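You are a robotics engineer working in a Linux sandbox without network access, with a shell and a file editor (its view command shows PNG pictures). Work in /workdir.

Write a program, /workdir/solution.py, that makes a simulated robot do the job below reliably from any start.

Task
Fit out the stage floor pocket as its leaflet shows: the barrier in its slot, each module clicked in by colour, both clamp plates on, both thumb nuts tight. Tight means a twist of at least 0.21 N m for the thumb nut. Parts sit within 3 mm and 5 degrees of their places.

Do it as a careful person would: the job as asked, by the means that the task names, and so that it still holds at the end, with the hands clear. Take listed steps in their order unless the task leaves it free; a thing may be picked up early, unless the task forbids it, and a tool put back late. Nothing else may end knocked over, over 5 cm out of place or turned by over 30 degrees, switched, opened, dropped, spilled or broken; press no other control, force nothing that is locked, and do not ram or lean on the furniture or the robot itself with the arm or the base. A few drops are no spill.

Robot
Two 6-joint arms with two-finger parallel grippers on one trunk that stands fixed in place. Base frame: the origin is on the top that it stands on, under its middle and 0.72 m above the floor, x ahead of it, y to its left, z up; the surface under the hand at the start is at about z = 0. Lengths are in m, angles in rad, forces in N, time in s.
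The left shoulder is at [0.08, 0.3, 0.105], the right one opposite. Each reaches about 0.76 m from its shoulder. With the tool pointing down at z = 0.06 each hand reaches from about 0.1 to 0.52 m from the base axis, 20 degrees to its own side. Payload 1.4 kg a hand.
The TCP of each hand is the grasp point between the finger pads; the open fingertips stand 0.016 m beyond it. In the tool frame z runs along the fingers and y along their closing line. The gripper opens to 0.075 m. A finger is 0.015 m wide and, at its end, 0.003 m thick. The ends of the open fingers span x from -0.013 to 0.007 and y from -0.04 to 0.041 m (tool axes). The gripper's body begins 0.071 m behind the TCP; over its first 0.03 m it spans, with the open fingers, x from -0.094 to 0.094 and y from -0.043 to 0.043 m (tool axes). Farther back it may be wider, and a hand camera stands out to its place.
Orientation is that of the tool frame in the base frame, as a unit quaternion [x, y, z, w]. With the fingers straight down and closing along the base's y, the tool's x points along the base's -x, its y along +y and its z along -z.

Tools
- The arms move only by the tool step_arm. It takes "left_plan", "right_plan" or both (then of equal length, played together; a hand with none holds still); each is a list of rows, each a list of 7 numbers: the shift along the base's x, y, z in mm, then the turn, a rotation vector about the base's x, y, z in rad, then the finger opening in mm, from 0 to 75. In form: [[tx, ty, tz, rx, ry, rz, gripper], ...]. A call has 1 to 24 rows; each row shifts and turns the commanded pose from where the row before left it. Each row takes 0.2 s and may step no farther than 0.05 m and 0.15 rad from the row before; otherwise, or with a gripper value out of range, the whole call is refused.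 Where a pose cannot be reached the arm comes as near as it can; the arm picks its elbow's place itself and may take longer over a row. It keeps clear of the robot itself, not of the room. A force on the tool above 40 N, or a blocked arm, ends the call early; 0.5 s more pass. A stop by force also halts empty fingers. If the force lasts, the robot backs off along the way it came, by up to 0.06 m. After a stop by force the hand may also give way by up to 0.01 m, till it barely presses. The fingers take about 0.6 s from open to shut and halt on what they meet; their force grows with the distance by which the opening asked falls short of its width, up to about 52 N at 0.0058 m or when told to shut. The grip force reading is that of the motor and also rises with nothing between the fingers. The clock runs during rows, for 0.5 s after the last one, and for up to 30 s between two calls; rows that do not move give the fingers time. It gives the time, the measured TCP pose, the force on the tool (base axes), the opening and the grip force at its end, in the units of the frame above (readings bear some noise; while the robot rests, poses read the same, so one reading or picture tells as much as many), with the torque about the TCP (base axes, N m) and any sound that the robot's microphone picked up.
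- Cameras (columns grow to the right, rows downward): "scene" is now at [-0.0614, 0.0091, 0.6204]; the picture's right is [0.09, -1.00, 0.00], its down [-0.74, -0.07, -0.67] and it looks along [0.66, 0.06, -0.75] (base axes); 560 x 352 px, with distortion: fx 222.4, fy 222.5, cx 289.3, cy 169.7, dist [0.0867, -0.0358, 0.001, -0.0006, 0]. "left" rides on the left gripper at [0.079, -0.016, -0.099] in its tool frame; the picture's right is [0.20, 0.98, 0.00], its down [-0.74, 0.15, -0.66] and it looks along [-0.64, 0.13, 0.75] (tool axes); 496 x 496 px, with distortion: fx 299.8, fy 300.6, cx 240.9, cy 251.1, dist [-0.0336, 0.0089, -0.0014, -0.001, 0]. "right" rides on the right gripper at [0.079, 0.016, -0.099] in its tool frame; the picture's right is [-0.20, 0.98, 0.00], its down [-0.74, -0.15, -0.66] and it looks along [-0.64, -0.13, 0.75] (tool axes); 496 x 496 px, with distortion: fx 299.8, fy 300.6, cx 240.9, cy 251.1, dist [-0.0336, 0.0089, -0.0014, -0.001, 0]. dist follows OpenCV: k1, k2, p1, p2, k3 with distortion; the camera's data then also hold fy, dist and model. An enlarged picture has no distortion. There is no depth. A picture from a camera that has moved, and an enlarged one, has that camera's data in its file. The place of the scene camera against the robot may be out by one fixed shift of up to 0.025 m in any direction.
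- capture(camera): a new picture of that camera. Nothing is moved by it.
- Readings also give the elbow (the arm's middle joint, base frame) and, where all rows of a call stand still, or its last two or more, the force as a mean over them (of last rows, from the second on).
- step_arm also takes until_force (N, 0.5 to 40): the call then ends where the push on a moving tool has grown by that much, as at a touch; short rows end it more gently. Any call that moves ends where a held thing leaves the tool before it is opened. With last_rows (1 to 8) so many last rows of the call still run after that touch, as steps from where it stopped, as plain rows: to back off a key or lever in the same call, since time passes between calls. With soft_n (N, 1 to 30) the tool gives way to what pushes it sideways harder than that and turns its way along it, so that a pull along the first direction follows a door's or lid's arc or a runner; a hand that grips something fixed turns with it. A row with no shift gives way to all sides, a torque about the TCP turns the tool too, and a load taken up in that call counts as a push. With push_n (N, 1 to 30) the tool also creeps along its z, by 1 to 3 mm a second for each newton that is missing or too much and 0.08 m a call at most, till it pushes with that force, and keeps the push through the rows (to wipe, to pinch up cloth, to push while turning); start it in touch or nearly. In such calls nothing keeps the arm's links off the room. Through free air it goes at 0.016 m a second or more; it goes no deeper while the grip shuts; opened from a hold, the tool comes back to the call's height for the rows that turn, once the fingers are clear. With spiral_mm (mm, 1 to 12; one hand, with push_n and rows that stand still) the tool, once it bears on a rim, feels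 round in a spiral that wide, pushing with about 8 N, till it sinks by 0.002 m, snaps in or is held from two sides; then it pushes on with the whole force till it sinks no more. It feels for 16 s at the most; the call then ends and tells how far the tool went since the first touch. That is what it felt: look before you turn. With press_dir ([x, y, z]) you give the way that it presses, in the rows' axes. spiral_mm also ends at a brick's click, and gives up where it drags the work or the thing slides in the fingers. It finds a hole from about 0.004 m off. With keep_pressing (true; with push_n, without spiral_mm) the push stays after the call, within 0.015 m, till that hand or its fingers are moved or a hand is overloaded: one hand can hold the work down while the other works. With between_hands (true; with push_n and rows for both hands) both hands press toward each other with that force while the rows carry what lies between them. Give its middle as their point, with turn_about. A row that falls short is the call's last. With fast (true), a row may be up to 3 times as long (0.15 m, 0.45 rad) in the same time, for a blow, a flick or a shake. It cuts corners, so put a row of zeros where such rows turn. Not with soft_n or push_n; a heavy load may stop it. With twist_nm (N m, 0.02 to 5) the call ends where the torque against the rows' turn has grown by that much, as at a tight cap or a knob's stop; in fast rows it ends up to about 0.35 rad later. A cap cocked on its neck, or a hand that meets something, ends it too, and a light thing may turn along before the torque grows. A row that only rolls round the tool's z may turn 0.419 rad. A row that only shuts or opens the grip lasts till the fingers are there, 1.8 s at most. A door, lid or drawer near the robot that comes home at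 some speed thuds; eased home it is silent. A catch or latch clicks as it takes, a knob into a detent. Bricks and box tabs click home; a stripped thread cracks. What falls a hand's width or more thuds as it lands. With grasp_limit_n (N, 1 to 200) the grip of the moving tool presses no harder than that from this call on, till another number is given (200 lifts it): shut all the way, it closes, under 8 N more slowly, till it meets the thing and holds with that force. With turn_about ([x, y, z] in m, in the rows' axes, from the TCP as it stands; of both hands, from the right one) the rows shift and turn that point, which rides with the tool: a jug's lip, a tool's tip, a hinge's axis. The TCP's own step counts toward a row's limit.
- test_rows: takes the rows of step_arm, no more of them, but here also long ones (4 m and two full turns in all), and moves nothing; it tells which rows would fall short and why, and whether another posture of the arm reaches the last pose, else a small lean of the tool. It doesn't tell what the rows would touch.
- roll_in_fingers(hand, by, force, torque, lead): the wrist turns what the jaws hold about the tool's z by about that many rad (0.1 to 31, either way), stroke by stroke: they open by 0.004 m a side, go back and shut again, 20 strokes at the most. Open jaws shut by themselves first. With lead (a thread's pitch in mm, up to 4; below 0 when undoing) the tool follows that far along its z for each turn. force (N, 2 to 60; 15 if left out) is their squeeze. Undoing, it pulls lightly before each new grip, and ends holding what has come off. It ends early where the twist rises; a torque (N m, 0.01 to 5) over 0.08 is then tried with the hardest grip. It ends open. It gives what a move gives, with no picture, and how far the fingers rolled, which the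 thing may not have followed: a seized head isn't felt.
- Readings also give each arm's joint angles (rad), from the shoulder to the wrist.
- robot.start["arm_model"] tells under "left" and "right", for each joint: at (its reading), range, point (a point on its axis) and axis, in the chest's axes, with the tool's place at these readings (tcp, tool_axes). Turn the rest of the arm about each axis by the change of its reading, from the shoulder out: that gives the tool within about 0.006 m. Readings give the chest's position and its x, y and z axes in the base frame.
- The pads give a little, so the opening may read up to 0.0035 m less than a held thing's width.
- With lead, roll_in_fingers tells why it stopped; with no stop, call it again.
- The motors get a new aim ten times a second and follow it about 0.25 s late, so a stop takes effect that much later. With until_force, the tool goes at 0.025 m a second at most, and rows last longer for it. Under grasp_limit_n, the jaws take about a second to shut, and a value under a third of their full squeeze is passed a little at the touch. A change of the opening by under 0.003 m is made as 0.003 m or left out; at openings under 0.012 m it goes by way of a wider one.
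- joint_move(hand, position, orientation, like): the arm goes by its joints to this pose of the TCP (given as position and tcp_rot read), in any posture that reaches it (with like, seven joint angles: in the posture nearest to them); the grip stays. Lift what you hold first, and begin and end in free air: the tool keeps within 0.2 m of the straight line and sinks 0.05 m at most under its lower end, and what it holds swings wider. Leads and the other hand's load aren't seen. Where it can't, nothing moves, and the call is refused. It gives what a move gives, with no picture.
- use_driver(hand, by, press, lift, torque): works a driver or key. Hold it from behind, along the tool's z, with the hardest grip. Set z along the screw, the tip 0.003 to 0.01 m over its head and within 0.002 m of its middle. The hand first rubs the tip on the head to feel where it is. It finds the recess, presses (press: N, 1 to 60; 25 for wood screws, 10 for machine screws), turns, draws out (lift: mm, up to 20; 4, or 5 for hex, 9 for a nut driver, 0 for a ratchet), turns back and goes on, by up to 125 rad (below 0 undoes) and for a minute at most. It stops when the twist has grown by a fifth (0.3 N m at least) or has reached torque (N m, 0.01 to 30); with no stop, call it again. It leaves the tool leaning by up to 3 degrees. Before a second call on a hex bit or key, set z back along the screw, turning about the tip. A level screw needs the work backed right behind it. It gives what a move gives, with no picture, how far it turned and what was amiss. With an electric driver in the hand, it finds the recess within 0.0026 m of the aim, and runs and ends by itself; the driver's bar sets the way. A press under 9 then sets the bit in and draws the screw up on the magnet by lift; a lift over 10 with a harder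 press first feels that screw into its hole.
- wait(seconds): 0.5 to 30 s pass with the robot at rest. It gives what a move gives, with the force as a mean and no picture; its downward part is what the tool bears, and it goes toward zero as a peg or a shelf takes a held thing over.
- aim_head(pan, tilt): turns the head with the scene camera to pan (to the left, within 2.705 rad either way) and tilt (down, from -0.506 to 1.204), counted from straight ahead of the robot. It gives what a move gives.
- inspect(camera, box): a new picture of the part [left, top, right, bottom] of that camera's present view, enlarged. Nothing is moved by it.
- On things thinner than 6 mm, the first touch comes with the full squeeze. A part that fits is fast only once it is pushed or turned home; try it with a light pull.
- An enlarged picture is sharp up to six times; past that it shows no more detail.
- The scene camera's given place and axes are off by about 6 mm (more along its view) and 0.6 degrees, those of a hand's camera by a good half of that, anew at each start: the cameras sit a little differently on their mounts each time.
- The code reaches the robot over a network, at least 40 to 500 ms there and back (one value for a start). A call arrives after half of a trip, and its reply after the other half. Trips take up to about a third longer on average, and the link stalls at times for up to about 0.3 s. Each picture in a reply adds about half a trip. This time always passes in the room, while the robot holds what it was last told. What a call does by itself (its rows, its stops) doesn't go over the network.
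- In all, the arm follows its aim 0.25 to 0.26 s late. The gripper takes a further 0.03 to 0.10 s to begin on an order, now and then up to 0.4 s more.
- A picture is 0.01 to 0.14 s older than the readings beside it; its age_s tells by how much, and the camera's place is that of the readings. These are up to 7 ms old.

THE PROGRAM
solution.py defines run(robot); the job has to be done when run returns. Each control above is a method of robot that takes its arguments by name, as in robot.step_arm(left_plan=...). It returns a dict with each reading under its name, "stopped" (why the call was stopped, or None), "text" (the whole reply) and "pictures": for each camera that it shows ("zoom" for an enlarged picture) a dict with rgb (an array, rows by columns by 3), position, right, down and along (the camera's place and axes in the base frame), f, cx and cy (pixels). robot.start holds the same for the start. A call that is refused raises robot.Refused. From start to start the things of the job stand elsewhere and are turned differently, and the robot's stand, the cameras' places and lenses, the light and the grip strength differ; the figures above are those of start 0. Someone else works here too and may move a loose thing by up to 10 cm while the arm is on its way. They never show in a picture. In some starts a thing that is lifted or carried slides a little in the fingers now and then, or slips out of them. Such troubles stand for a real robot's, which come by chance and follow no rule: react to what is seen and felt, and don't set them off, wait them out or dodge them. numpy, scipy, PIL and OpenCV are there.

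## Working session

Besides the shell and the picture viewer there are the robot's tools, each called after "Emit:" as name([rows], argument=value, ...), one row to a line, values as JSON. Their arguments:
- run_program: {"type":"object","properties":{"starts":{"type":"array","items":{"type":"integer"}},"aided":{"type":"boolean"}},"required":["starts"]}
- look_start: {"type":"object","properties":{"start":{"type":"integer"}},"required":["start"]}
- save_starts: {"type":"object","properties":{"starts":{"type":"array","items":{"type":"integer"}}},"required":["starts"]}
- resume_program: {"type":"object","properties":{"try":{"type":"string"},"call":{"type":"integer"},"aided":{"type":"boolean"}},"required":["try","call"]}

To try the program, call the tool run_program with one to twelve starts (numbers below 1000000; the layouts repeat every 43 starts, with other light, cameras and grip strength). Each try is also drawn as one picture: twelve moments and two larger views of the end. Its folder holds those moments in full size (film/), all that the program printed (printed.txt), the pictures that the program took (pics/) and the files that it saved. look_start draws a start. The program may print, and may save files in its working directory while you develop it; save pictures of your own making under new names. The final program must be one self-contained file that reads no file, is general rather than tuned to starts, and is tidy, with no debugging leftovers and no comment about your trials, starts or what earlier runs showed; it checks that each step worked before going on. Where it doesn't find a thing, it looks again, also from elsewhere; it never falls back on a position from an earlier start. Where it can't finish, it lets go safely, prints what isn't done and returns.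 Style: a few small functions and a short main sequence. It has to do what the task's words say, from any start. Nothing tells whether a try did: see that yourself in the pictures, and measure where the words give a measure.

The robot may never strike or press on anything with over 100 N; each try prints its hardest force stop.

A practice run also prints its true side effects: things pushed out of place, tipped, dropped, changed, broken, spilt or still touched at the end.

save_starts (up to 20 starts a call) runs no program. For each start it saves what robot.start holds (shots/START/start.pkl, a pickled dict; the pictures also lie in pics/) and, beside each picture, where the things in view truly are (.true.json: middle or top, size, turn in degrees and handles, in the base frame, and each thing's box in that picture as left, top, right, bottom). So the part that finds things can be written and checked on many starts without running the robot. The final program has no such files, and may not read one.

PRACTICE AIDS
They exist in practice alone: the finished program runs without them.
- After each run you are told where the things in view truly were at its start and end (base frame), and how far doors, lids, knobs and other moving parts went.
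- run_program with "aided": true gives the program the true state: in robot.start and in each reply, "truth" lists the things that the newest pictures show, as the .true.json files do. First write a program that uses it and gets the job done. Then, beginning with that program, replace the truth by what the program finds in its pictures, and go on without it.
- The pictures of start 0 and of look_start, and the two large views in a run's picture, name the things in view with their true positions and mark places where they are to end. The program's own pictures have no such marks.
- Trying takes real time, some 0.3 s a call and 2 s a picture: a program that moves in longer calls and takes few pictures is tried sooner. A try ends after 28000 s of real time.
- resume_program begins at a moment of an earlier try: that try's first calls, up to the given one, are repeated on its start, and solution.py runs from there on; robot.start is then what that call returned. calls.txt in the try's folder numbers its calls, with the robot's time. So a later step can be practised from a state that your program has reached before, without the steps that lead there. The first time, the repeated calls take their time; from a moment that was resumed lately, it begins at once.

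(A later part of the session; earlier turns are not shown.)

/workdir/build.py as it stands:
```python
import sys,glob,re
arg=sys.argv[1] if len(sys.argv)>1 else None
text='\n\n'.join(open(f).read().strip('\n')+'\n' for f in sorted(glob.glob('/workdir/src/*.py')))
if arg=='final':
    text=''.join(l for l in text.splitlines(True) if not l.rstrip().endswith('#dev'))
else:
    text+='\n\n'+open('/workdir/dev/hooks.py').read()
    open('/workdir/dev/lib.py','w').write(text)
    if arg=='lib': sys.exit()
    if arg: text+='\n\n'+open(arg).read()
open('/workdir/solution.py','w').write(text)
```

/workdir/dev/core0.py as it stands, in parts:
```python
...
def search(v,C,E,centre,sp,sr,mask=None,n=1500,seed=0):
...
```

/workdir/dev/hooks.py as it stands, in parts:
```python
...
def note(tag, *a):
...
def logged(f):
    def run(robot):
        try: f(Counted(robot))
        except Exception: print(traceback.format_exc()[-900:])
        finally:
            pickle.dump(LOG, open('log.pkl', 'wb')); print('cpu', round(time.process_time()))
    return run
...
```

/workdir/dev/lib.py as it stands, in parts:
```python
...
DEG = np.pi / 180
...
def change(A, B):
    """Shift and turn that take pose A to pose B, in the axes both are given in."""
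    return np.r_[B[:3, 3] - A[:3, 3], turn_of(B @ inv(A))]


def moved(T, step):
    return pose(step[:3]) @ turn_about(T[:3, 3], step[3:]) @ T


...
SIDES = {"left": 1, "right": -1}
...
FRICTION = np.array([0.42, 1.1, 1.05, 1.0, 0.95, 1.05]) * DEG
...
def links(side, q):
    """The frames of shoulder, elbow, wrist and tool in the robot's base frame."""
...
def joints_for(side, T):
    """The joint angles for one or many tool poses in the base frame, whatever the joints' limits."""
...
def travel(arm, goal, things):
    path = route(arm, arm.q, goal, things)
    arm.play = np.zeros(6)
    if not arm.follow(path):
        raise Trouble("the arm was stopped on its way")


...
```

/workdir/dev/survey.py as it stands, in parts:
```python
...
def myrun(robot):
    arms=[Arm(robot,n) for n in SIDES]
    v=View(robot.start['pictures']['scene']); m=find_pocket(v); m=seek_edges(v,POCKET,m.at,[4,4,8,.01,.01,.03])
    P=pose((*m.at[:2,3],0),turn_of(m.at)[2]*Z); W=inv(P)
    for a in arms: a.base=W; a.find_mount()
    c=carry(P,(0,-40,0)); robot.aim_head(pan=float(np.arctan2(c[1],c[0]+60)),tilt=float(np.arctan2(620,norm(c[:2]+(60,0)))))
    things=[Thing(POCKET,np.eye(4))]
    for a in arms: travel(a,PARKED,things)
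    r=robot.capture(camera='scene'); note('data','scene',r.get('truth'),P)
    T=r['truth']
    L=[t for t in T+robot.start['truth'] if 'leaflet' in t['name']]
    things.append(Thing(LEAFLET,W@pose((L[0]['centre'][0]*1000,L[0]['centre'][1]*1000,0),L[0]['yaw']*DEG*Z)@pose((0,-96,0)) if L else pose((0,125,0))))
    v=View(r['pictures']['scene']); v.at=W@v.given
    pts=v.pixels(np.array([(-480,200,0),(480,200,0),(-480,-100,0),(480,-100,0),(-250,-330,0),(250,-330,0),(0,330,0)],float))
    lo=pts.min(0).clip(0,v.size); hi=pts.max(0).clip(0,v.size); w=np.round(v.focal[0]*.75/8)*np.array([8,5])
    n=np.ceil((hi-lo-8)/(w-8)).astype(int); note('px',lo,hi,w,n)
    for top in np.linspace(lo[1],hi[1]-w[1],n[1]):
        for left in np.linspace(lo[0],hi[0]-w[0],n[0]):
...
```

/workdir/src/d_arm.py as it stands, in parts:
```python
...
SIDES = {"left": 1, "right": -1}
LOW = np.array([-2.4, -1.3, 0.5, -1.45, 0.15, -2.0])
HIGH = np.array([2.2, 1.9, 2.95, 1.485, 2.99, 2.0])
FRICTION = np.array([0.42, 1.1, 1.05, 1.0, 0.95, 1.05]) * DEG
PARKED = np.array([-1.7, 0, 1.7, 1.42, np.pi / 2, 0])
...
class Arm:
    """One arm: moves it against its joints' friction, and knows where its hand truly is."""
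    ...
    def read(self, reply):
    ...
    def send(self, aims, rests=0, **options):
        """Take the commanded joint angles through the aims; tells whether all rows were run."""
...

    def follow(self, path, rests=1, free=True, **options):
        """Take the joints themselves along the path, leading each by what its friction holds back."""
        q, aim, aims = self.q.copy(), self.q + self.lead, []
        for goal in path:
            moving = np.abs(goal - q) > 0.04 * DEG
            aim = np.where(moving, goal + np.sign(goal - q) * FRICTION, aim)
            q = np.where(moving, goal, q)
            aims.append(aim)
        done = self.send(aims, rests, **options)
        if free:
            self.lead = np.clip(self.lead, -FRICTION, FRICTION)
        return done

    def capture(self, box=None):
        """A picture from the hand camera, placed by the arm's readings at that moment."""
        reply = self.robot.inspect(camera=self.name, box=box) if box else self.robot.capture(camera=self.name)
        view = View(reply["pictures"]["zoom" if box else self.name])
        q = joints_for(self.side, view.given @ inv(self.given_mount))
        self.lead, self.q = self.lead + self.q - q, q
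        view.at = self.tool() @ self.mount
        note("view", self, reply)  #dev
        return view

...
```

```bash
cd /workdir && python3 - <<'E'
import sys;sys.path[:0]=['/workdir/dev']
from lib import *
L=pickle.load(open('/workdir/runs/007_start1/log.pkl','rb'))
for h,side in SIDES.items():
    C=None; lead=np.zeros(6); calls=[e for e in L if e[0]=='call' and e[1]==h]
    calls=[e for i,e in enumerate(calls) if i+1==len(calls) or not np.allclose(calls[i+1][2],e[2])]
    fk=lambda q:links(side,q)[-1]
    for e in calls:
        _,_,q0,aim,q,n,opt,text,_=e
        if C is None: C=fk(q0)
        C=moved(C,change(fk(q0+lead),fk(aim)))
        lead=np.clip(aim-q,-FRICTION,FRICTION)
        print(h,n,'dq',((q-q0)/DEG).round(0),'lead true',((joints_for(side,C)-q)/DEG),'believed',(aim-q)/DEG)
print(text)
E
```

```text
left 23 dq [-40. -22.  16.   7.  -0.  56.] lead true [-0.4  -1.17  0.94  0.73  0.08  0.88] believed [-0.4  -1.17  0.94  0.73  0.08  0.88]
left 24 dq [114.  -2.   3.  -1.   0.  -2.] lead true [ 0.22 -0.68  0.46 -0.47  0.97  0.44] believed [ 0.21 -0.63  0.48 -0.47  0.97  0.43]
left 14 dq [ -2.   8. -12.   4.   0. -59.] lead true [-0.38  0.75 -1.29  1.01  0.97 -0.55] believed [-0.45  0.9  -1.46  1.14  1.01 -0.57]
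left 24 dq [  5.   1.   6.  -5.  -0. 121.] lead true [ 0.36  0.82  0.85 -0.8  -0.66  0.58] believed [ 0.18  0.54  1.48 -1.38 -0.91  0.51]
left 23 dq [  23.  -22.   27.   -6.   -0. -107.] lead true [ 0.45 -1.02  1.07 -0.95 -0.46 -0.97] believed [ 0.34 -0.65  0.66 -0.56 -0.64 -0.89]
left 35 dq [-72.  59. -74.  11.   1.  92.] lead true [-0.47  0.88  0.16 -0.01 -1.24  0.24] believed [-0.56  0.59  0.47 -0.25 -1.51  0.43]
left 16 dq [-25. -55.  73. -14.  -0. -27.] lead true [-1.01 -0.96  1.12 -1.05 -1.2  -1.48] believed [-0.98 -1.22  1.1  -0.98 -1.1  -1.23]
left 16 dq [ 23.  45. -56.  11.  -0. -64.] lead true [ 0.08  1.06 -0.65  0.61 -0.82 -1.62] believed [ 0.29  0.96 -0.66  0.51 -0.84 -1.47]
left 22 dq [  0. -30.  42. -12.   0. 101.] lead true [-0.11 -1.18  1.1  -0.94  0.59  0.03] believed [ 0.39 -1.1   0.78 -0.71  0.84  0.87]
left 14 dq [ -6.  10. -13.   4.   0. -62.] lead true [-0.64  0.69 -0.64  0.47  0.67 -1.59] believed [-0.24  0.7  -0.84  0.57  0.77 -0.74]
left 12 dq [ -3.  32. -47.  11.   0. -33.] lead true [-0.72  0.69  0.2   0.12  0.61 -1.78] believed [-0.44  0.69 -0.06  0.29  0.66 -1.08]
left 25 dq [-57. -47.  53.  -5.  -0.  41.] lead true [-0.69 -1.01  1.01 -0.3  -0.93 -0.13] believed [-0.39 -1.42  1.13 -0.02 -0.83  0.65]
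right 21 dq [-98. -25.  24.   2.   2.  -3.] lead true [-0.4  -0.9   0.81 -0.95  0.35  0.56] believed [-0.4  -0.9   0.81 -0.95  0.35  0.56]
right 42 dq [155.  46. -65.  -4.  -1.   3.] lead true [ 0.01  0.69  0.66  0.16 -0.03 -0.84] believed [ 0.01  0.69  0.66  0.16 -0.03 -0.84]
right 14 dq [ 0.  2. -1. -7. -1. 57.] lead true [ 0.6  -0.03 -1.54 -0.1  -0.58  0.87] believed [ 0.5  -0.15 -1.19 -0.39 -0.79  0.88]
right 24 dq [  -1.    0.    5.   -1.    4. -118.] lead true [-0.39 -2.74  1.75 -1.89  0.85 -1.01] believed [-0.5  -2.17  1.   -1.57  0.9  -0.83]
right 15 dq [-25.  -4.   8.   9.  -1.  30.] lead true [-0.18 -4.13  4.24  2.23 -0.63  0.82] believed [-0.65 -2.42  3.98  2.43 -1.68  0.49]
right 16 dq [ 21. -53.  72.  -7.  -1.   8.] lead true [ 1.24 -1.82  1.26 -1.33 -0.56  1.04] believed [-0.69  0.31  1.27 -4.76 -0.75 -0.9 ]
right 14 dq [ 14.  44. -57.   9.   1.  33.] lead true [0.89 0.22 0.46 0.24 1.45 1.03] believed [-0.57  1.82 -0.53  1.43 -0.02 -0.57]
right 9 dq [-12.  -3.   8.  -3.  -0. -32.] lead true [-0.1  -3.    1.89 -2.02 -0.46 -1.  ] believed [-1.23 -0.83 -1.04  0.26 -1.35 -2.35]
right 15 dq [-13.  11. -22.  -0.  -0.  63.] lead true [ 0.13 -0.37  2.11  3.44  0.18  1.09] believed [-0.66  0.6   0.95  3.88 -1.64  0.6 ]
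right 11 dq [ -6. -22.  41.  -5.   0. -44.] lead true [ 0.17 -3.25  2.39 -1.75  1.25 -0.55] believed [-1.05 -0.98 -0.48 -2.17 -1.47 -1.6 ]
right 28 dq [-132.  -22.   13.    6.    1.    3.] lead true [-0.77 -2.08  1.43  0.82  0.07 -0.56] believed [-1.1  -3.66  3.4   0.57 -2.23 -0.67]
time: 115.5
left_position: [0.0292, 0.5316, 0.1528]
left_tcp_rot: [0.756, -0.654, -0.009, -0.011]
left_contact_force: [0.1, 1.9, 1.2]
left_mean force: [-0.16, 2.49, 0.76]
left_moment: [0.0, 0.03, -0.07]
left_finger_gap: 0.075
left_finger_force: 0.0
left_joint angles: [-1.707, 0.0, 0.0, 1.71, 1.403, 1.567, 0.009]
left_elbow: [0.0571, 0.3199, 0.369]
right_position: [0.0294, -0.5392, 0.1549]
right_tcp_rot: [0.757, 0.653, -0.011, -0.005]
right_contact_force: [-0.9, -3.2, 0.8]
right_mean force: [-0.04, -4.16, 1.58]
right_moment: [-0.12, 0.05, 0.03]
right_finger_gap: 0.075
right_finger_force: 0.0
right_joint angles: [-1.688, 0.045, 0.0, 1.66, 1.428, 1.593, 0.03]
right_elbow: [0.0558, -0.332, 0.3689]
right joints allow a turn about the tool's z of: [2.094, -2.269]
chest position: [-0.0001, -0.0001, 0.1049]
chest axes: [[1.0, 0.0, 0.0], [0.0, 1.0, 0.0], [0.0, 0.0, 1.0]]
head pan, tilt: [0.463, 0.941]
```

```bash
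cd /workdir && cat > dev/t9.py <<'E'
import sys;sys.path[:0]=['/workdir/dev']
from lib import *
import re,json
def field(text,k): 
    m=re.search(re.escape(k)+r': (\[.*?\])',text); return np.array(json.loads(m.group(1))) if m else None
L=pickle.load(open('/workdir/runs/007_start1/log.pkl','rb'))
for h,side in SIDES.items():
    C=None; lead=np.zeros(6); calls=[e for e in L if e[0]=='call' and e[1]==h]
    calls=[e for i,e in enumerate(calls) if i+1==len(calls) or not np.allclose(calls[i+1][2],e[2])]
    fk=lambda q:links(side,q)[-1]
    for e in calls:
        _,_,q0,aim,q,n,opt,text,_=e
        if C is None: C=fk(q0)
        C=moved(C,change(fk(q0+lead),fk(aim)))
        lead=np.clip(aim-q,-FRICTION,FRICTION)
        J=np.array([change(fk(q),fk(q+1e-5*d))/1e-5 for d in np.eye(6)])*[.001,.001,.001,1,1,1]
        tau=J@np.r_[field(text,h+'_contact_force'),field(text,h+'_moment')]
        print(h,'q3 %.2f'%q[2],'lead true',((joints_for(side,C)-q)/DEG),'tau',-tau)
E
python3 dev/t9.py
```

```text
left q3 1.70 lead true [-0.4  -1.17  0.94  0.73  0.08  0.88] tau [-0.05  0.24  1.09  0.78  0.04  0.05]
left q3 1.76 lead true [ 0.22 -0.68  0.46 -0.47  0.97  0.44] tau [0.03 0.33 1.1  0.53 0.03 0.06]
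left q3 1.54 lead true [-0.38  0.75 -1.29  1.01  0.97 -0.55] tau [ 0.1  -0.45 -1.86 -1.27  0.25 -0.26]
left q3 1.64 lead true [ 0.36  0.82  0.85 -0.8  -0.66  0.58] tau [ 0.09  0.52  0.43 -0.15 -0.06  0.03]
left q3 2.10 lead true [ 0.45 -1.02  1.07 -0.95 -0.46 -0.97] tau [ 0.21  0.25  1.22  0.66 -0.35  0.1 ]
left q3 0.81 lead true [-0.47  0.88  0.16 -0.01 -1.24  0.24] tau [-0.51 -1.83 -2.53 -1.86 -0.09  0.3 ]
left q3 2.09 lead true [-1.01 -0.96  1.12 -1.05 -1.2  -1.48] tau [-0.14  0.28  1.39  0.8   0.22 -0.21]
left q3 1.11 lead true [ 0.08  1.06 -0.65  0.61 -0.82 -1.62] tau [ 0.63 -1.03 -2.32 -1.77 -0.04 -0.27]
left q3 1.83 lead true [-0.11 -1.18  1.1  -0.94  0.59  0.03] tau [ 0.3   0.35  1.48  0.96 -0.03 -0.07]
left q3 1.60 lead true [-0.64  0.69 -0.64  0.47  0.67 -1.59] tau [-0.4  -0.59 -1.9  -1.17  0.37 -0.18]
left q3 0.78 lead true [-0.72  0.69  0.2   0.12  0.61 -1.78] tau [ 0.37 -1.3  -2.19 -1.86  0.05 -0.28]
left q3 1.70 lead true [-0.69 -1.01  1.01 -0.3  -0.93 -0.13] tau [-0.37  0.29  1.41  0.94  0.18 -0.03]
right q3 1.70 lead true [-0.4  -0.9   0.81 -0.95  0.35  0.56] tau [-0.15  0.36  1.54  0.89  0.14 -0.03]
right q3 0.56 lead true [ 0.01  0.69  0.66  0.16 -0.03 -0.84] tau [ 0.05  0.13 -0.6  -0.99 -0.01  0.01]
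right q3 0.53 lead true [ 0.6  -0.03 -1.54 -0.1  -0.58  0.87] tau [ 0.75  0.91  1.53  1.62 -0.23 -0.19]
right q3 0.62 lead true [-0.39 -2.74  1.75 -1.89  0.85 -1.01] tau [-0.97  1.17  2.21  2.29  0.29  0.31]
right q3 0.73 lead true [-0.18 -4.13  4.24  2.23 -0.63  0.82] tau [-0.8   0.87  2.24  2.48  0.09  0.24]
right q3 1.98 lead true [ 1.24 -1.82  1.26 -1.33 -0.56  1.04] tau [ 0.15  0.31  1.11  0.47 -0.25  0.09]
right q3 0.98 lead true [0.89 0.22 0.46 0.24 1.45 1.03] tau [ 0.16 -0.88 -2.18 -1.83 -0.05  0.15]
right q3 1.12 lead true [-0.1  -3.    1.89 -2.02 -0.46 -1.  ] tau [-0.2   0.69  2.26  1.9  -0.03  0.08]
right q3 0.73 lead true [ 0.13 -0.37  2.11  3.44  0.18  1.09] tau [ 0.06 -0.45 -0.75 -0.57 -0.1   0.13]
right q3 1.44 lead true [ 0.17 -3.25  2.39 -1.75  1.25 -0.55] tau [-0.23  0.38  1.65  1.25  0.19 -0.11]
right q3 1.66 lead true [-0.77 -2.08  1.43  0.82  0.07 -0.56] tau [ 0.09  0.14  0.99  0.88 -0.12  0.05]
```

```bash
cd /workdir && python3 - <<'E'
p='/workdir/src/d_arm.py'; s=open(p).read()
s=s.replace("LOW = np.array([-2.4, -1.3, 0.5,","LOW = np.array([-2.4, -1.3, 0.7,")
open(p,'w').write(s)
E
cat > dev/fric.py <<'E'
def myrun(robot):
    a=Arm(robot,'right')
    fk=a.as_read
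    C=fk(a.q); rng=np.random.default_rng(1)
    def go(qc,n,rests=1,tag=''):
        nonlocal C
        q0=a.q.copy(); c0=joints_for(a.side,C); P=[C]+[fk(q) for q in np.linspace(c0,qc,n+1)[1:]]
        rows=[[*map(float,change(x,y)),75.] for x,y in zip(P,P[1:])]+[[0]*6+[75.]]*rests
        a.read(robot.step_arm(right_plan=rows)); C=P[-1]
        note(tag,n,'dc',((qc-c0)/DEG).round(1),'dq',(a.q-q0)/DEG,'lead',(qc-a.q)/DEG,'F',a.force.round(0))
    def rest(s):
        q0=a.q.copy(); a.read(robot.wait(seconds=s)); note('wait',s,(a.q-q0)/DEG)
    base=a.q.copy()+np.array([0,-.1,0,0,0,0])
    go(base,6); rest(1); rest(5)
    for n,amp in ((2,8),(8,8),(2,3),(2,1.5)):
        for s in (1,-1):
            d=s*amp*DEG*np.array([1,-.5,-.5,-.5,.5,.5])*(.7 if n==2 and amp==8 else 1)
            go(joints_for(a.side,C)+d,n+(amp==8)); 
        rest(2)
    far=np.array([-.4,.9,.8,1.35,1.57,1.0]); go(far,14); rest(2)
    for k in range(4): go(joints_for(a.side,C)+DEG*.3*np.array([-1,1,-1,-1,1,1]),1)
    for k in range(5): go(joints_for(a.side,C)-DEG*.7*np.array([-1,1,-1,-1,1,1]),1)
    near=np.array([.5,-.4,2.2,1.2,1.57,-1.0]); go(near,22); rest(2)
    for k in range(3): go(joints_for(a.side,C)+DEG*.3*np.array([1,-1,1,-1,1,-1]),1)
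    for k in range(5): go(joints_for(a.side,C)-DEG*.7*np.array([1,-1,1,-1,1,-1]),1)
    go(base,14)
run=logged(myrun)
E
python3 build.py dev/fric.py
```

```text
(no output)
```

Emit:
run_program(starts=[7])

```text
start 7: the program ran to its end; ended at 67 s after 37 calls; force stops 0; side effects: none; picture: runs/008_start7/film.png
truly, at the start (base frame, m): red barrier middle [0.241, 0.166, 0.027], turned -91.0 degrees; clamp plate middle [0.518, 0.474, 0.02], turned -90.0 degrees; clamp plate middle [0.45, -0.14, 0.02], turned -86.0 degrees; red audio module middle [0.119, 0.009, 0.017], turned -87.0 degrees; blue audio module middle [0.167, 0.229, 0.017], turned 158.0 degrees; yellow audio module middle [0.186, 0.47, 0.017], turned 128.0 degrees; green audio module middle [0.199, -0.047, 0.017], turned -114.0 degrees; orange power module middle [0.236, 0.348, 0.017], turned 171.0 degrees; white power module middle [0.298, -0.037, 0.017], turned -19.0 degrees; orange power module middle [0.277, 0.027, 0.023], turned -66.0 degrees; thumb nut middle [0.29, -0.172, 0.009], turned 68.0 degrees; floor pocket middle [0.38, 0.2, 0.043], turned -90.0 degrees; batten rest middle [0.45, -0.14, 0.008], turned -86.0 degrees; slotted block middle [0.241, 0.166, 0.01], turned -91.0 degrees; batten rest middle [0.518, 0.474, 0.008], turned -90.0 degrees; floor pocket leaflet middle [0.679, 0.241, 0.133], turned -92.0 degrees
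truly, at the end (base frame, m): red barrier middle [0.241, 0.166, 0.027], turned -91.0 degrees; clamp plate middle [0.518, 0.474, 0.02], turned -90.0 degrees; clamp plate middle [0.45, -0.14, 0.02], turned -86.0 degrees; red audio module middle [0.119, 0.009, 0.017], turned -87.0 degrees; blue audio module middle [0.167, 0.229, 0.017], turned 158.0 degrees; yellow audio module middle [0.186, 0.47, 0.017], turned 128.0 degrees; green audio module middle [0.199, -0.047, 0.017], turned -114.0 degrees; orange power module middle [0.236, 0.348, 0.017], turned 171.0 degrees; white power module middle [0.298, -0.037, 0.017], turned -19.0 degrees; orange power module middle [0.277, 0.027, 0.023], turned -66.0 degrees; thumb nut middle [0.29, -0.172, 0.009], turned 68.0 degrees; floor pocket middle [0.38, 0.2, 0.043], turned -90.0 degrees; batten rest middle [0.45, -0.14, 0.008], turned -86.0 degrees; slotted block middle [0.241, 0.166, 0.01], turned -91.0 degrees; batten rest middle [0.518, 0.474, 0.008], turned -90.0 degrees; floor pocket leaflet middle [0.679, 0.241, 0.133], turned -92.0 degrees
cpu 0
```

```bash
cd /workdir && cat runs/008_start7/notes.txt | cut -d' ' -f4- | sed 's/  */ /g'
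```

```text
 6 dc [ 0. -5.7 0. 0. 0. 0. ] dq [ 0.18 -4.15 -0.01 -0.1 -0.01 0. ] lead [-0.18 -1.58 0.01 0.1 0.01 -0. ] F [ 4. 0. -0.]
wait 1 [-0.01 -0.03 0.01 -0.01 0.01 -0. ]
wait 5 [-0. -0.06 -0.06 0.04 -0. -0. ]
 3 dc [ 5.6 -2.8 -2.8 -2.8 2.8 2.8] dq [ 5.07 -3.07 -1.34 -1.69 1.39 2. ] lead [ 0.36 -1.22 -1.4 -1.04 1.41 0.8 ] F [ 0. -0. -2.]
 3 dc [-5.6 2.8 2.8 2.8 -2.8 -2.8] dq [-4.99 0.74 0.2 0.67 -0.4 -1.15] lead [-0.25 0.84 1.2 1.1 -0.99 -0.85] F [-1. -1. 2.]
wait 2 [-0.02 0.03 0.06 0.02 -0.05 -0. ]
 9 dc [ 8. -4. -4. -4. 4. 4.] dq [ 7.25 -1.83 -1.4 -2.05 1.88 2.35] lead [ 0.52 -1.37 -1.46 -0.87 1.18 0.79] F [ 1. -0. -1.]
 9 dc [-8. 4. 4. 4. -4. -4.] dq [-7.11 1.14 2.51 1.67 -1.72 -2.41] lead [-0.37 1.49 0.03 1.46 -1.1 -0.8 ] F [-0. 1. 1.]
wait 2 [ 0. 0.02 0.04 0.02 -0. -0. ]
 2 dc [ 3. -1.5 -1.5 -1.5 1.5 1.5] dq [ 2.14 -0.01 -0.08 -0.02 0.13 -0. ] lead [ 0.49 -0.02 -1.42 -0.04 0.27 0.71] F [-2. 0. -3.]
 2 dc [-3. 1.5 1.5 1.5 -1.5 -1.5] dq [-2.6 0.18 0.07 0.57 -0.28 -0.52] lead [ 0.08 1.29 0.01 0.9 -0.96 -0.28] F [-2. 1. 0.]
wait 2 [-0.03 0.02 0.01 -0. -0.1 -0.12]
 2 dc [ 1.5 -0.8 -0.8 -0.8 0.8 0.8] dq [ 1.24 0.02 -0.32 0.06 0.1 0.12] lead [ 0.37 0.5 -0.44 0.09 -0.2 0.47] F [-5. -0. -3.]
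 2 dc [-1.5 0.8 0.8 0.8 -0.8 -0.8] dq [-0.65 -0. 0.03 0.04 -0.16 0.01] lead [-0.48 1.25 0.28 0.8 -0.79 -0.29] F [-1. 0. 1.]
wait 2 [-0.02 -0.02 0.07 -0.03 0.01 -0. ]
 14 dc [-23.5 31.7 -27.9 -3.7 1.2 56.4] dq [-23.53 32.28 -28.19 -0.94 0.53 55.29] lead [-0.4 0.69 0.55 -1.91 -0.17 0.8 ] F [-7. 4. -1.]
wait 2 [-0.01 0.03 -0.08 0.02 0.01 0.23]
 1 dc [-0.3 0.3 -0.3 -0.3 0.3 0.3] dq [-0.07 0.49 -0.88 -0.04 0.06 0.16] lead [-0.62 0.47 1.2 -2.19 0.06 0.71] F [-8. 4. -2.]
 1 dc [-0.3 0.3 -0.3 -0.3 0.3 0.3] dq [-0.55 0.26 -0.04 -0.44 0.01 0.23] lead [-0.38 0.51 0.94 -2.06 0.35 0.78] F [-8. 4. -1.]
 1 dc [-0.3 0.3 -0.3 -0.3 0.3 0.3] dq [-0.08 0.03 -0. -1.11 0.1 0.41] lead [-0.6 0.78 0.65 -1.24 0.55 0.67] F [-1. 2. 1.]
 1 dc [-0.3 0.3 -0.3 -0.3 0.3 0.3] dq [-0.51 0.09 -0. 0.01 -0. 0.4 ] lead [-0.39 0.99 0.35 -1.55 0.86 0.57] F [-6. 3. -1.]
 1 dc [ 0.7 -0.7 0.7 0.7 -0.7 -0.7] dq [ 0.33 0.08 -0.12 0.01 0. -0. ] lead [-0.02 0.21 1.17 -0.87 0.15 -0.13] F [-1. 1. -1.]
 1 dc [ 0.7 -0.7 0.7 0.7 -0.7 -0.7] dq [ 0.48 0.05 0.51 0.07 -0.17 -0.11] lead [ 0.2 -0.55 1.36 -0.24 -0.37 -0.72] F [ 4. -2. 2.]
 1 dc [ 0.7 -0.7 0.7 0.7 -0.7 -0.7] dq [ 0.72 -0.07 0.09 0.19 -0.11 -0.63] lead [ 0.18 -1.18 1.97 0.27 -0.96 -0.78] F [ 3. -2. 1.]
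 1 dc [ 0.7 -0.7 0.7 0.7 -0.7 -0.7] dq [ 0.63 -0.06 1.63 0.11 -0.42 -0.86] lead [ 0.26 -1.82 1.04 0.86 -1.25 -0.63] F [ 8. -4. 2.]
 1 dc [ 0.7 -0.7 0.7 0.7 -0.7 -0.7] dq [ 0.76 -0. 0.51 1.09 -0.9 -0.63] lead [ 0.2 -2.52 1.22 0.47 -1.05 -0.7 ] F [ 4. -2. -1.]
 22 dc [ 49.3 -72.2 77.9 -10.9 2.3 -112.3] dq [ 49.14 -73.67 78.3 -9.66 0.21 -111.66] lead [ 0.33 -1.03 0.83 -0.76 1.05 -1.32] F [ 3. -0. 2.]
wait 2 [ 0.11 0.02 0.02 -0.06 0.02 -0.74]
 1 dc [ 0.3 -0.3 0.3 -0.3 0.3 -0.3] dq [ 0.07 -0.35 0.22 -0.08 0.04 -0.29] lead [ 0.46 -1. 0.89 -0.92 1.29 -0.6 ] F [3. 0. 2.]
 1 dc [ 0.3 -0.3 0.3 -0.3 0.3 -0.3] dq [ 0.53 -0.01 0.13 -0.21 0.5 -0.11] lead [ 0.22 -1.3 1.07 -1.01 1.09 -0.79] F [3. 1. 2.]
 1 dc [ 0.3 -0.3 0.3 -0.3 0.3 -0.3] dq [ 0.23 -0.33 0.12 -0.11 0.17 -0.08] lead [ 0.29 -1.27 1.24 -1.2 1.22 -1. ] F [3. 1. 1.]
 1 dc [-0.7 0.7 -0.7 0.7 -0.7 0.7] dq [-0.14 0.01 -0. 0.08 -0.03 0.07] lead [-0.27 -0.58 0.55 -0.58 0.55 -0.38] F [0. 1. 0.]
 1 dc [-0.7 0.7 -0.7 0.7 -0.7 0.7] dq [-0.31 -0.01 -0.01 0.01 -0.09 0.11] lead [-0.66 0.13 -0.15 0.12 -0.06 0.21] F [ 0. 1. -2.]
 1 dc [-0.7 0.7 -0.7 0.7 -0.7 0.7] dq [-0.9 0.49 -0.02 0.02 -0.12 0.01] lead [-0.46 0.34 -0.82 0.79 -0.63 0.9 ] F [-2. -0. -3.]
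 1 dc [-0.7 0.7 -0.7 0.7 -0.7 0.7] dq [-0.88 0.72 -0.45 0.29 -0.33 0.92] lead [-0.28 0.32 -1.07 1.2 -1. 0.68] F [-2. -1. -4.]
 1 dc [-0.7 0.7 -0.7 0.7 -0.7 0.7] dq [-0.74 0.67 -0.71 0.72 -0.53 0.78] lead [-0.24 0.36 -1.06 1.18 -1.18 0.6 ] F [-3. -0. -4.]
 14 dc [-25.5 40.2 -49.8 9.7 1.4 55.6] dq [-25.43 39.25 -49.06 9.2 0.48 55.29] lead [-0.31 1.29 -1.75 1.66 -0.22 0.93] F [-5. 0. -3.]
```

```bash
cd /workdir && cat > dev/t10.py <<'E'
import sys;sys.path[:0]=['/workdir/dev']
from lib import *
import re
from scipy.optimize import least_squares
S=pickle.load(open('shots/7/start.pkl','rb'))
class R: start=S
a=Arm(R(),'right'); q=a.q.copy(); q00=q.copy(); D=[]
for l in open('runs/008_start7/notes.txt'):
    v=[np.array(x.split(),float)*DEG for x in re.findall(r'\[(.*?)\]',l)]
    if 'wait' in l: q=q+v[0]; continue
    q0=q; q=q+v[1]; D.append((q0,q,q+v[2]))
fk=a.as_read
def res(p,show=False):
    out=[];cprev=joints_for(-1,moved(fk(q00),p[:6]*[1,1,1,.01,.01,.01]))
    for q0,q1,c in D:
        c=joints_for(-1,moved(fk(c),p[:6]*[1,1,1,.01,.01,.01])); F=p[6:12]*DEG
        pred=np.clip(q0,c-F,c+F); r=(q1-pred)/DEG; out.append(r)
        if show: print(r,change(fk(pred),fk(q1))[:3],(c-q1)/DEG)
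    return np.ravel(out)
s=least_squares(res,np.r_[np.zeros(6),FRICTION/DEG],loss='soft_l1',f_scale=.2); print(s.x); res(s.x,True)
E
python3 dev/t10.py | sed 's/  */ /g'
```

```text
[-0.79 0.71 -1.75 0.36 0.78 0.08 0.35 1.3 1.13 1.15 1.23 0.76]
[ 0.18 0.09 -0.01 -0.1 -0.01 0. ] [ 0.5 1.1 -0.53] [-0.16 -1.39 0.2 0.17 -0.2 -0.01]
[-0.02 -0.23 0.09 -0.19 0.08 -0.07] [ 0.32 -0.34 0.95] [ 0.36 -1.06 -1.22 -0.96 1.15 0.82]
[-0.11 0.27 -0.26 -0.02 -0.02 0.1 ] [ 1.23 -0.52 -0.44] [-0.23 1.03 1.39 1.17 -1.2 -0.86]
[-0.17 -0.07 0.15 -0.37 0.32 -0.07] [ 1.3 -1.89 -0.17] [ 0.52 -1.23 -1.28 -0.78 0.91 0.83]
[ 0.01 -0.38 0.91 -0.38 0.09 0.05] [-1.82 -0.2 -1.7 ] [-0.35 1.68 0.22 1.53 -1.31 -0.81]
[-0.15 -0.01 0.1 -0.02 0.13 0. ] [-0.2 -1.3 -0.38] [ 0.5 0.15 -1.23 0.04 0.03 0.72]
[-0.44 -0.18 0.07 0.18 -0.05 -0.47] [-1.15 -2.85 0.76] [ 0.1 1.48 0.2 0.97 -1.17 -0.29]
[-0.04 0.02 -0.32 0.06 0.1 0.12] [ 0.86 -0.39 1.21] [ 0.38 0.68 -0.25 0.16 -0.43 0.47]
[ 0.12 -0.14 0.03 0.04 -0.16 0.01] [-0.44 1.15 0.68] [-0.46 1.44 0.47 0.87 -1. -0.3 ]
[ 0.02 0.24 -1.42 0.37 0.53 -0.04] [ 2.64 -2.62 3.86] [-0.36 1.06 0.29 -1.52 -0.19 0.79]
[ 0.24 0.46 -0.88 0.65 0.06 0.05] [0.71 1.66 0.19] [-0.58 0.84 0.93 -1.79 0.04 0.7 ]
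[-0. 0.26 -0.04 0.51 0.01 -0.02] [-2.04 0.81 -1.9 ] [-0.34 0.89 0.65 -1.66 0.34 0.77]
[ 0.22 0.03 0. -0.32 0.1 0.09] [ 1.77 0.94 -0.28] [-0.56 1.16 0.35 -0.83 0.54 0.66]
[ 0.01 -0.08 0. 0.01 0. 0.19] [0.18 0.07 0.62] [-0.35 1.37 0.04 -1.13 0.85 0.56]
[ 0.33 0.08 -0.12 0.01 0. 0. ] [ 1.22 2.49 -0.11] [ 0.02 0.58 0.89 -0.47 0.14 -0.14]
[ 0.11 0.05 0.03 0.07 -0.17 -0.03] [ 0.06 1.51 -0.41] [ 0.24 -0.18 1.1 0.14 -0.39 -0.73]
[ 0.13 -0.07 -0.61 0.19 -0.11 0.03] [1.87 0.78 3.28] [ 0.21 -0.82 1.74 0.64 -0.99 -0.79]
[ 0.05 0.17 0.3 -0.06 0.05 -0.12] [-0.96 0.62 -2.67] [ 0.29 -1.47 0.84 1.21 -1.28 -0.64]
[ 0.11 0.88 0.09 0.35 -0.14 -0.05] [-2.06 2.17 -7.04] [ 0.23 -2.18 1.04 0.8 -1.09 -0.71]
[ 0.07 -0.46 0.09 -0.27 0.21 0.6 ] [0.41 0.06 0.99] [ 0.28 -0.83 1.04 -0.88 0.64 -1.36]
[-0.06 -0.35 0.03 -0.08 0.04 -0.12] [ 0.37 -0.2 0.88] [ 0.41 -0.8 1.1 -1.04 0.88 -0.64]
[ 0.18 -0.01 -0.15 -0.02 0.5 0.07] [ 1.07 -0.39 1. ] [ 0.17 -1.11 1.28 -1.13 0.68 -0.83]
[ 0.11 -0.22 -0.32 0.17 0.17 0.28] [0.44 0.21 2.11] [ 0.23 -1.08 1.45 -1.32 0.81 -1.03]
[-0.02 0.01 0. 0.08 -0.03 0.07] [-0.36 -0.16 -0.06] [-0.32 -0.38 0.76 -0.7 0.14 -0.42]
[ 0.36 -0.01 -0.01 0.01 -0.09 0.11] [-0.55 1.35 0.01] [-0.71 0.33 0.07 0. -0.46 0.17]
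[ 0.16 0.49 -0.02 0.02 -0.12 -0.1 ] [-0.2 0.82 -1.34] [-0.51 0.54 -0.6 0.67 -1.03 0.85]
[-0.02 0.72 -0.29 0.07 0.17 0.12] [ 0.99 -0.05 -0.64] [-0.33 0.52 -0.85 1.08 -1.39 0.63]
[-0.06 0.67 -0.3 0.09 0.34 0.21] [ 1.17 -0.65 -0.36] [-0.28 0.56 -0.83 1.06 -1.57 0.55]
[-0.05 -0.18 0.43 -0.58 0.48 -0.17] [ 0.84 -1.83 -0.93] [-0.29 1.48 -1.56 1.73 -0.43 0.92]
```

```bash
cd /workdir
python3 - <<'E'
p='/workdir/src/d_arm.py'; s=open(p).read()
a=s.index('    def follow('); b=s.index('    def capture(')
s=s[:a]+'''    def follow(self, path, rests=1, free=True, **options):
        """Take the joints themselves along the path, leading each by what its friction holds back."""
        q, lead, aims = self.q, self.lead, []
        for goal in path:
            moving = np.abs(goal - q) > 0.1 * DEG
            lead = np.where(moving, np.sign(goal - q) * FRICTION, lead)
            q = np.where(moving, goal, q)
            aims.append(q + lead)
        done = self.send(aims, rests, **options)
        if done and free:
            self.lead = np.clip((self.lead + lead) / 2, -FRICTION, FRICTION)
        return done

'''+s[b:]
s=s.replace("FRICTION = np.array([0.42, 1.1, 1.05, 1.0, 0.95, 1.05]) * DEG","FRICTION = np.array([0.38, 1.1, 1.05, 1.05, 1.05, 0.85]) * DEG")
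open(p,'w').write(s)
p='/workdir/dev/survey.py'; s=open(p).read()
s=s.replace("        travel(a,PARKED,things)\nrun=","        travel(a,PARKED,things)\n    robot.aim_head(pan=2.5,tilt=0.)\nrun=")
open(p,'w').write(s)
E
python3 build.py dev/survey.py
```

```text
(no output)
```

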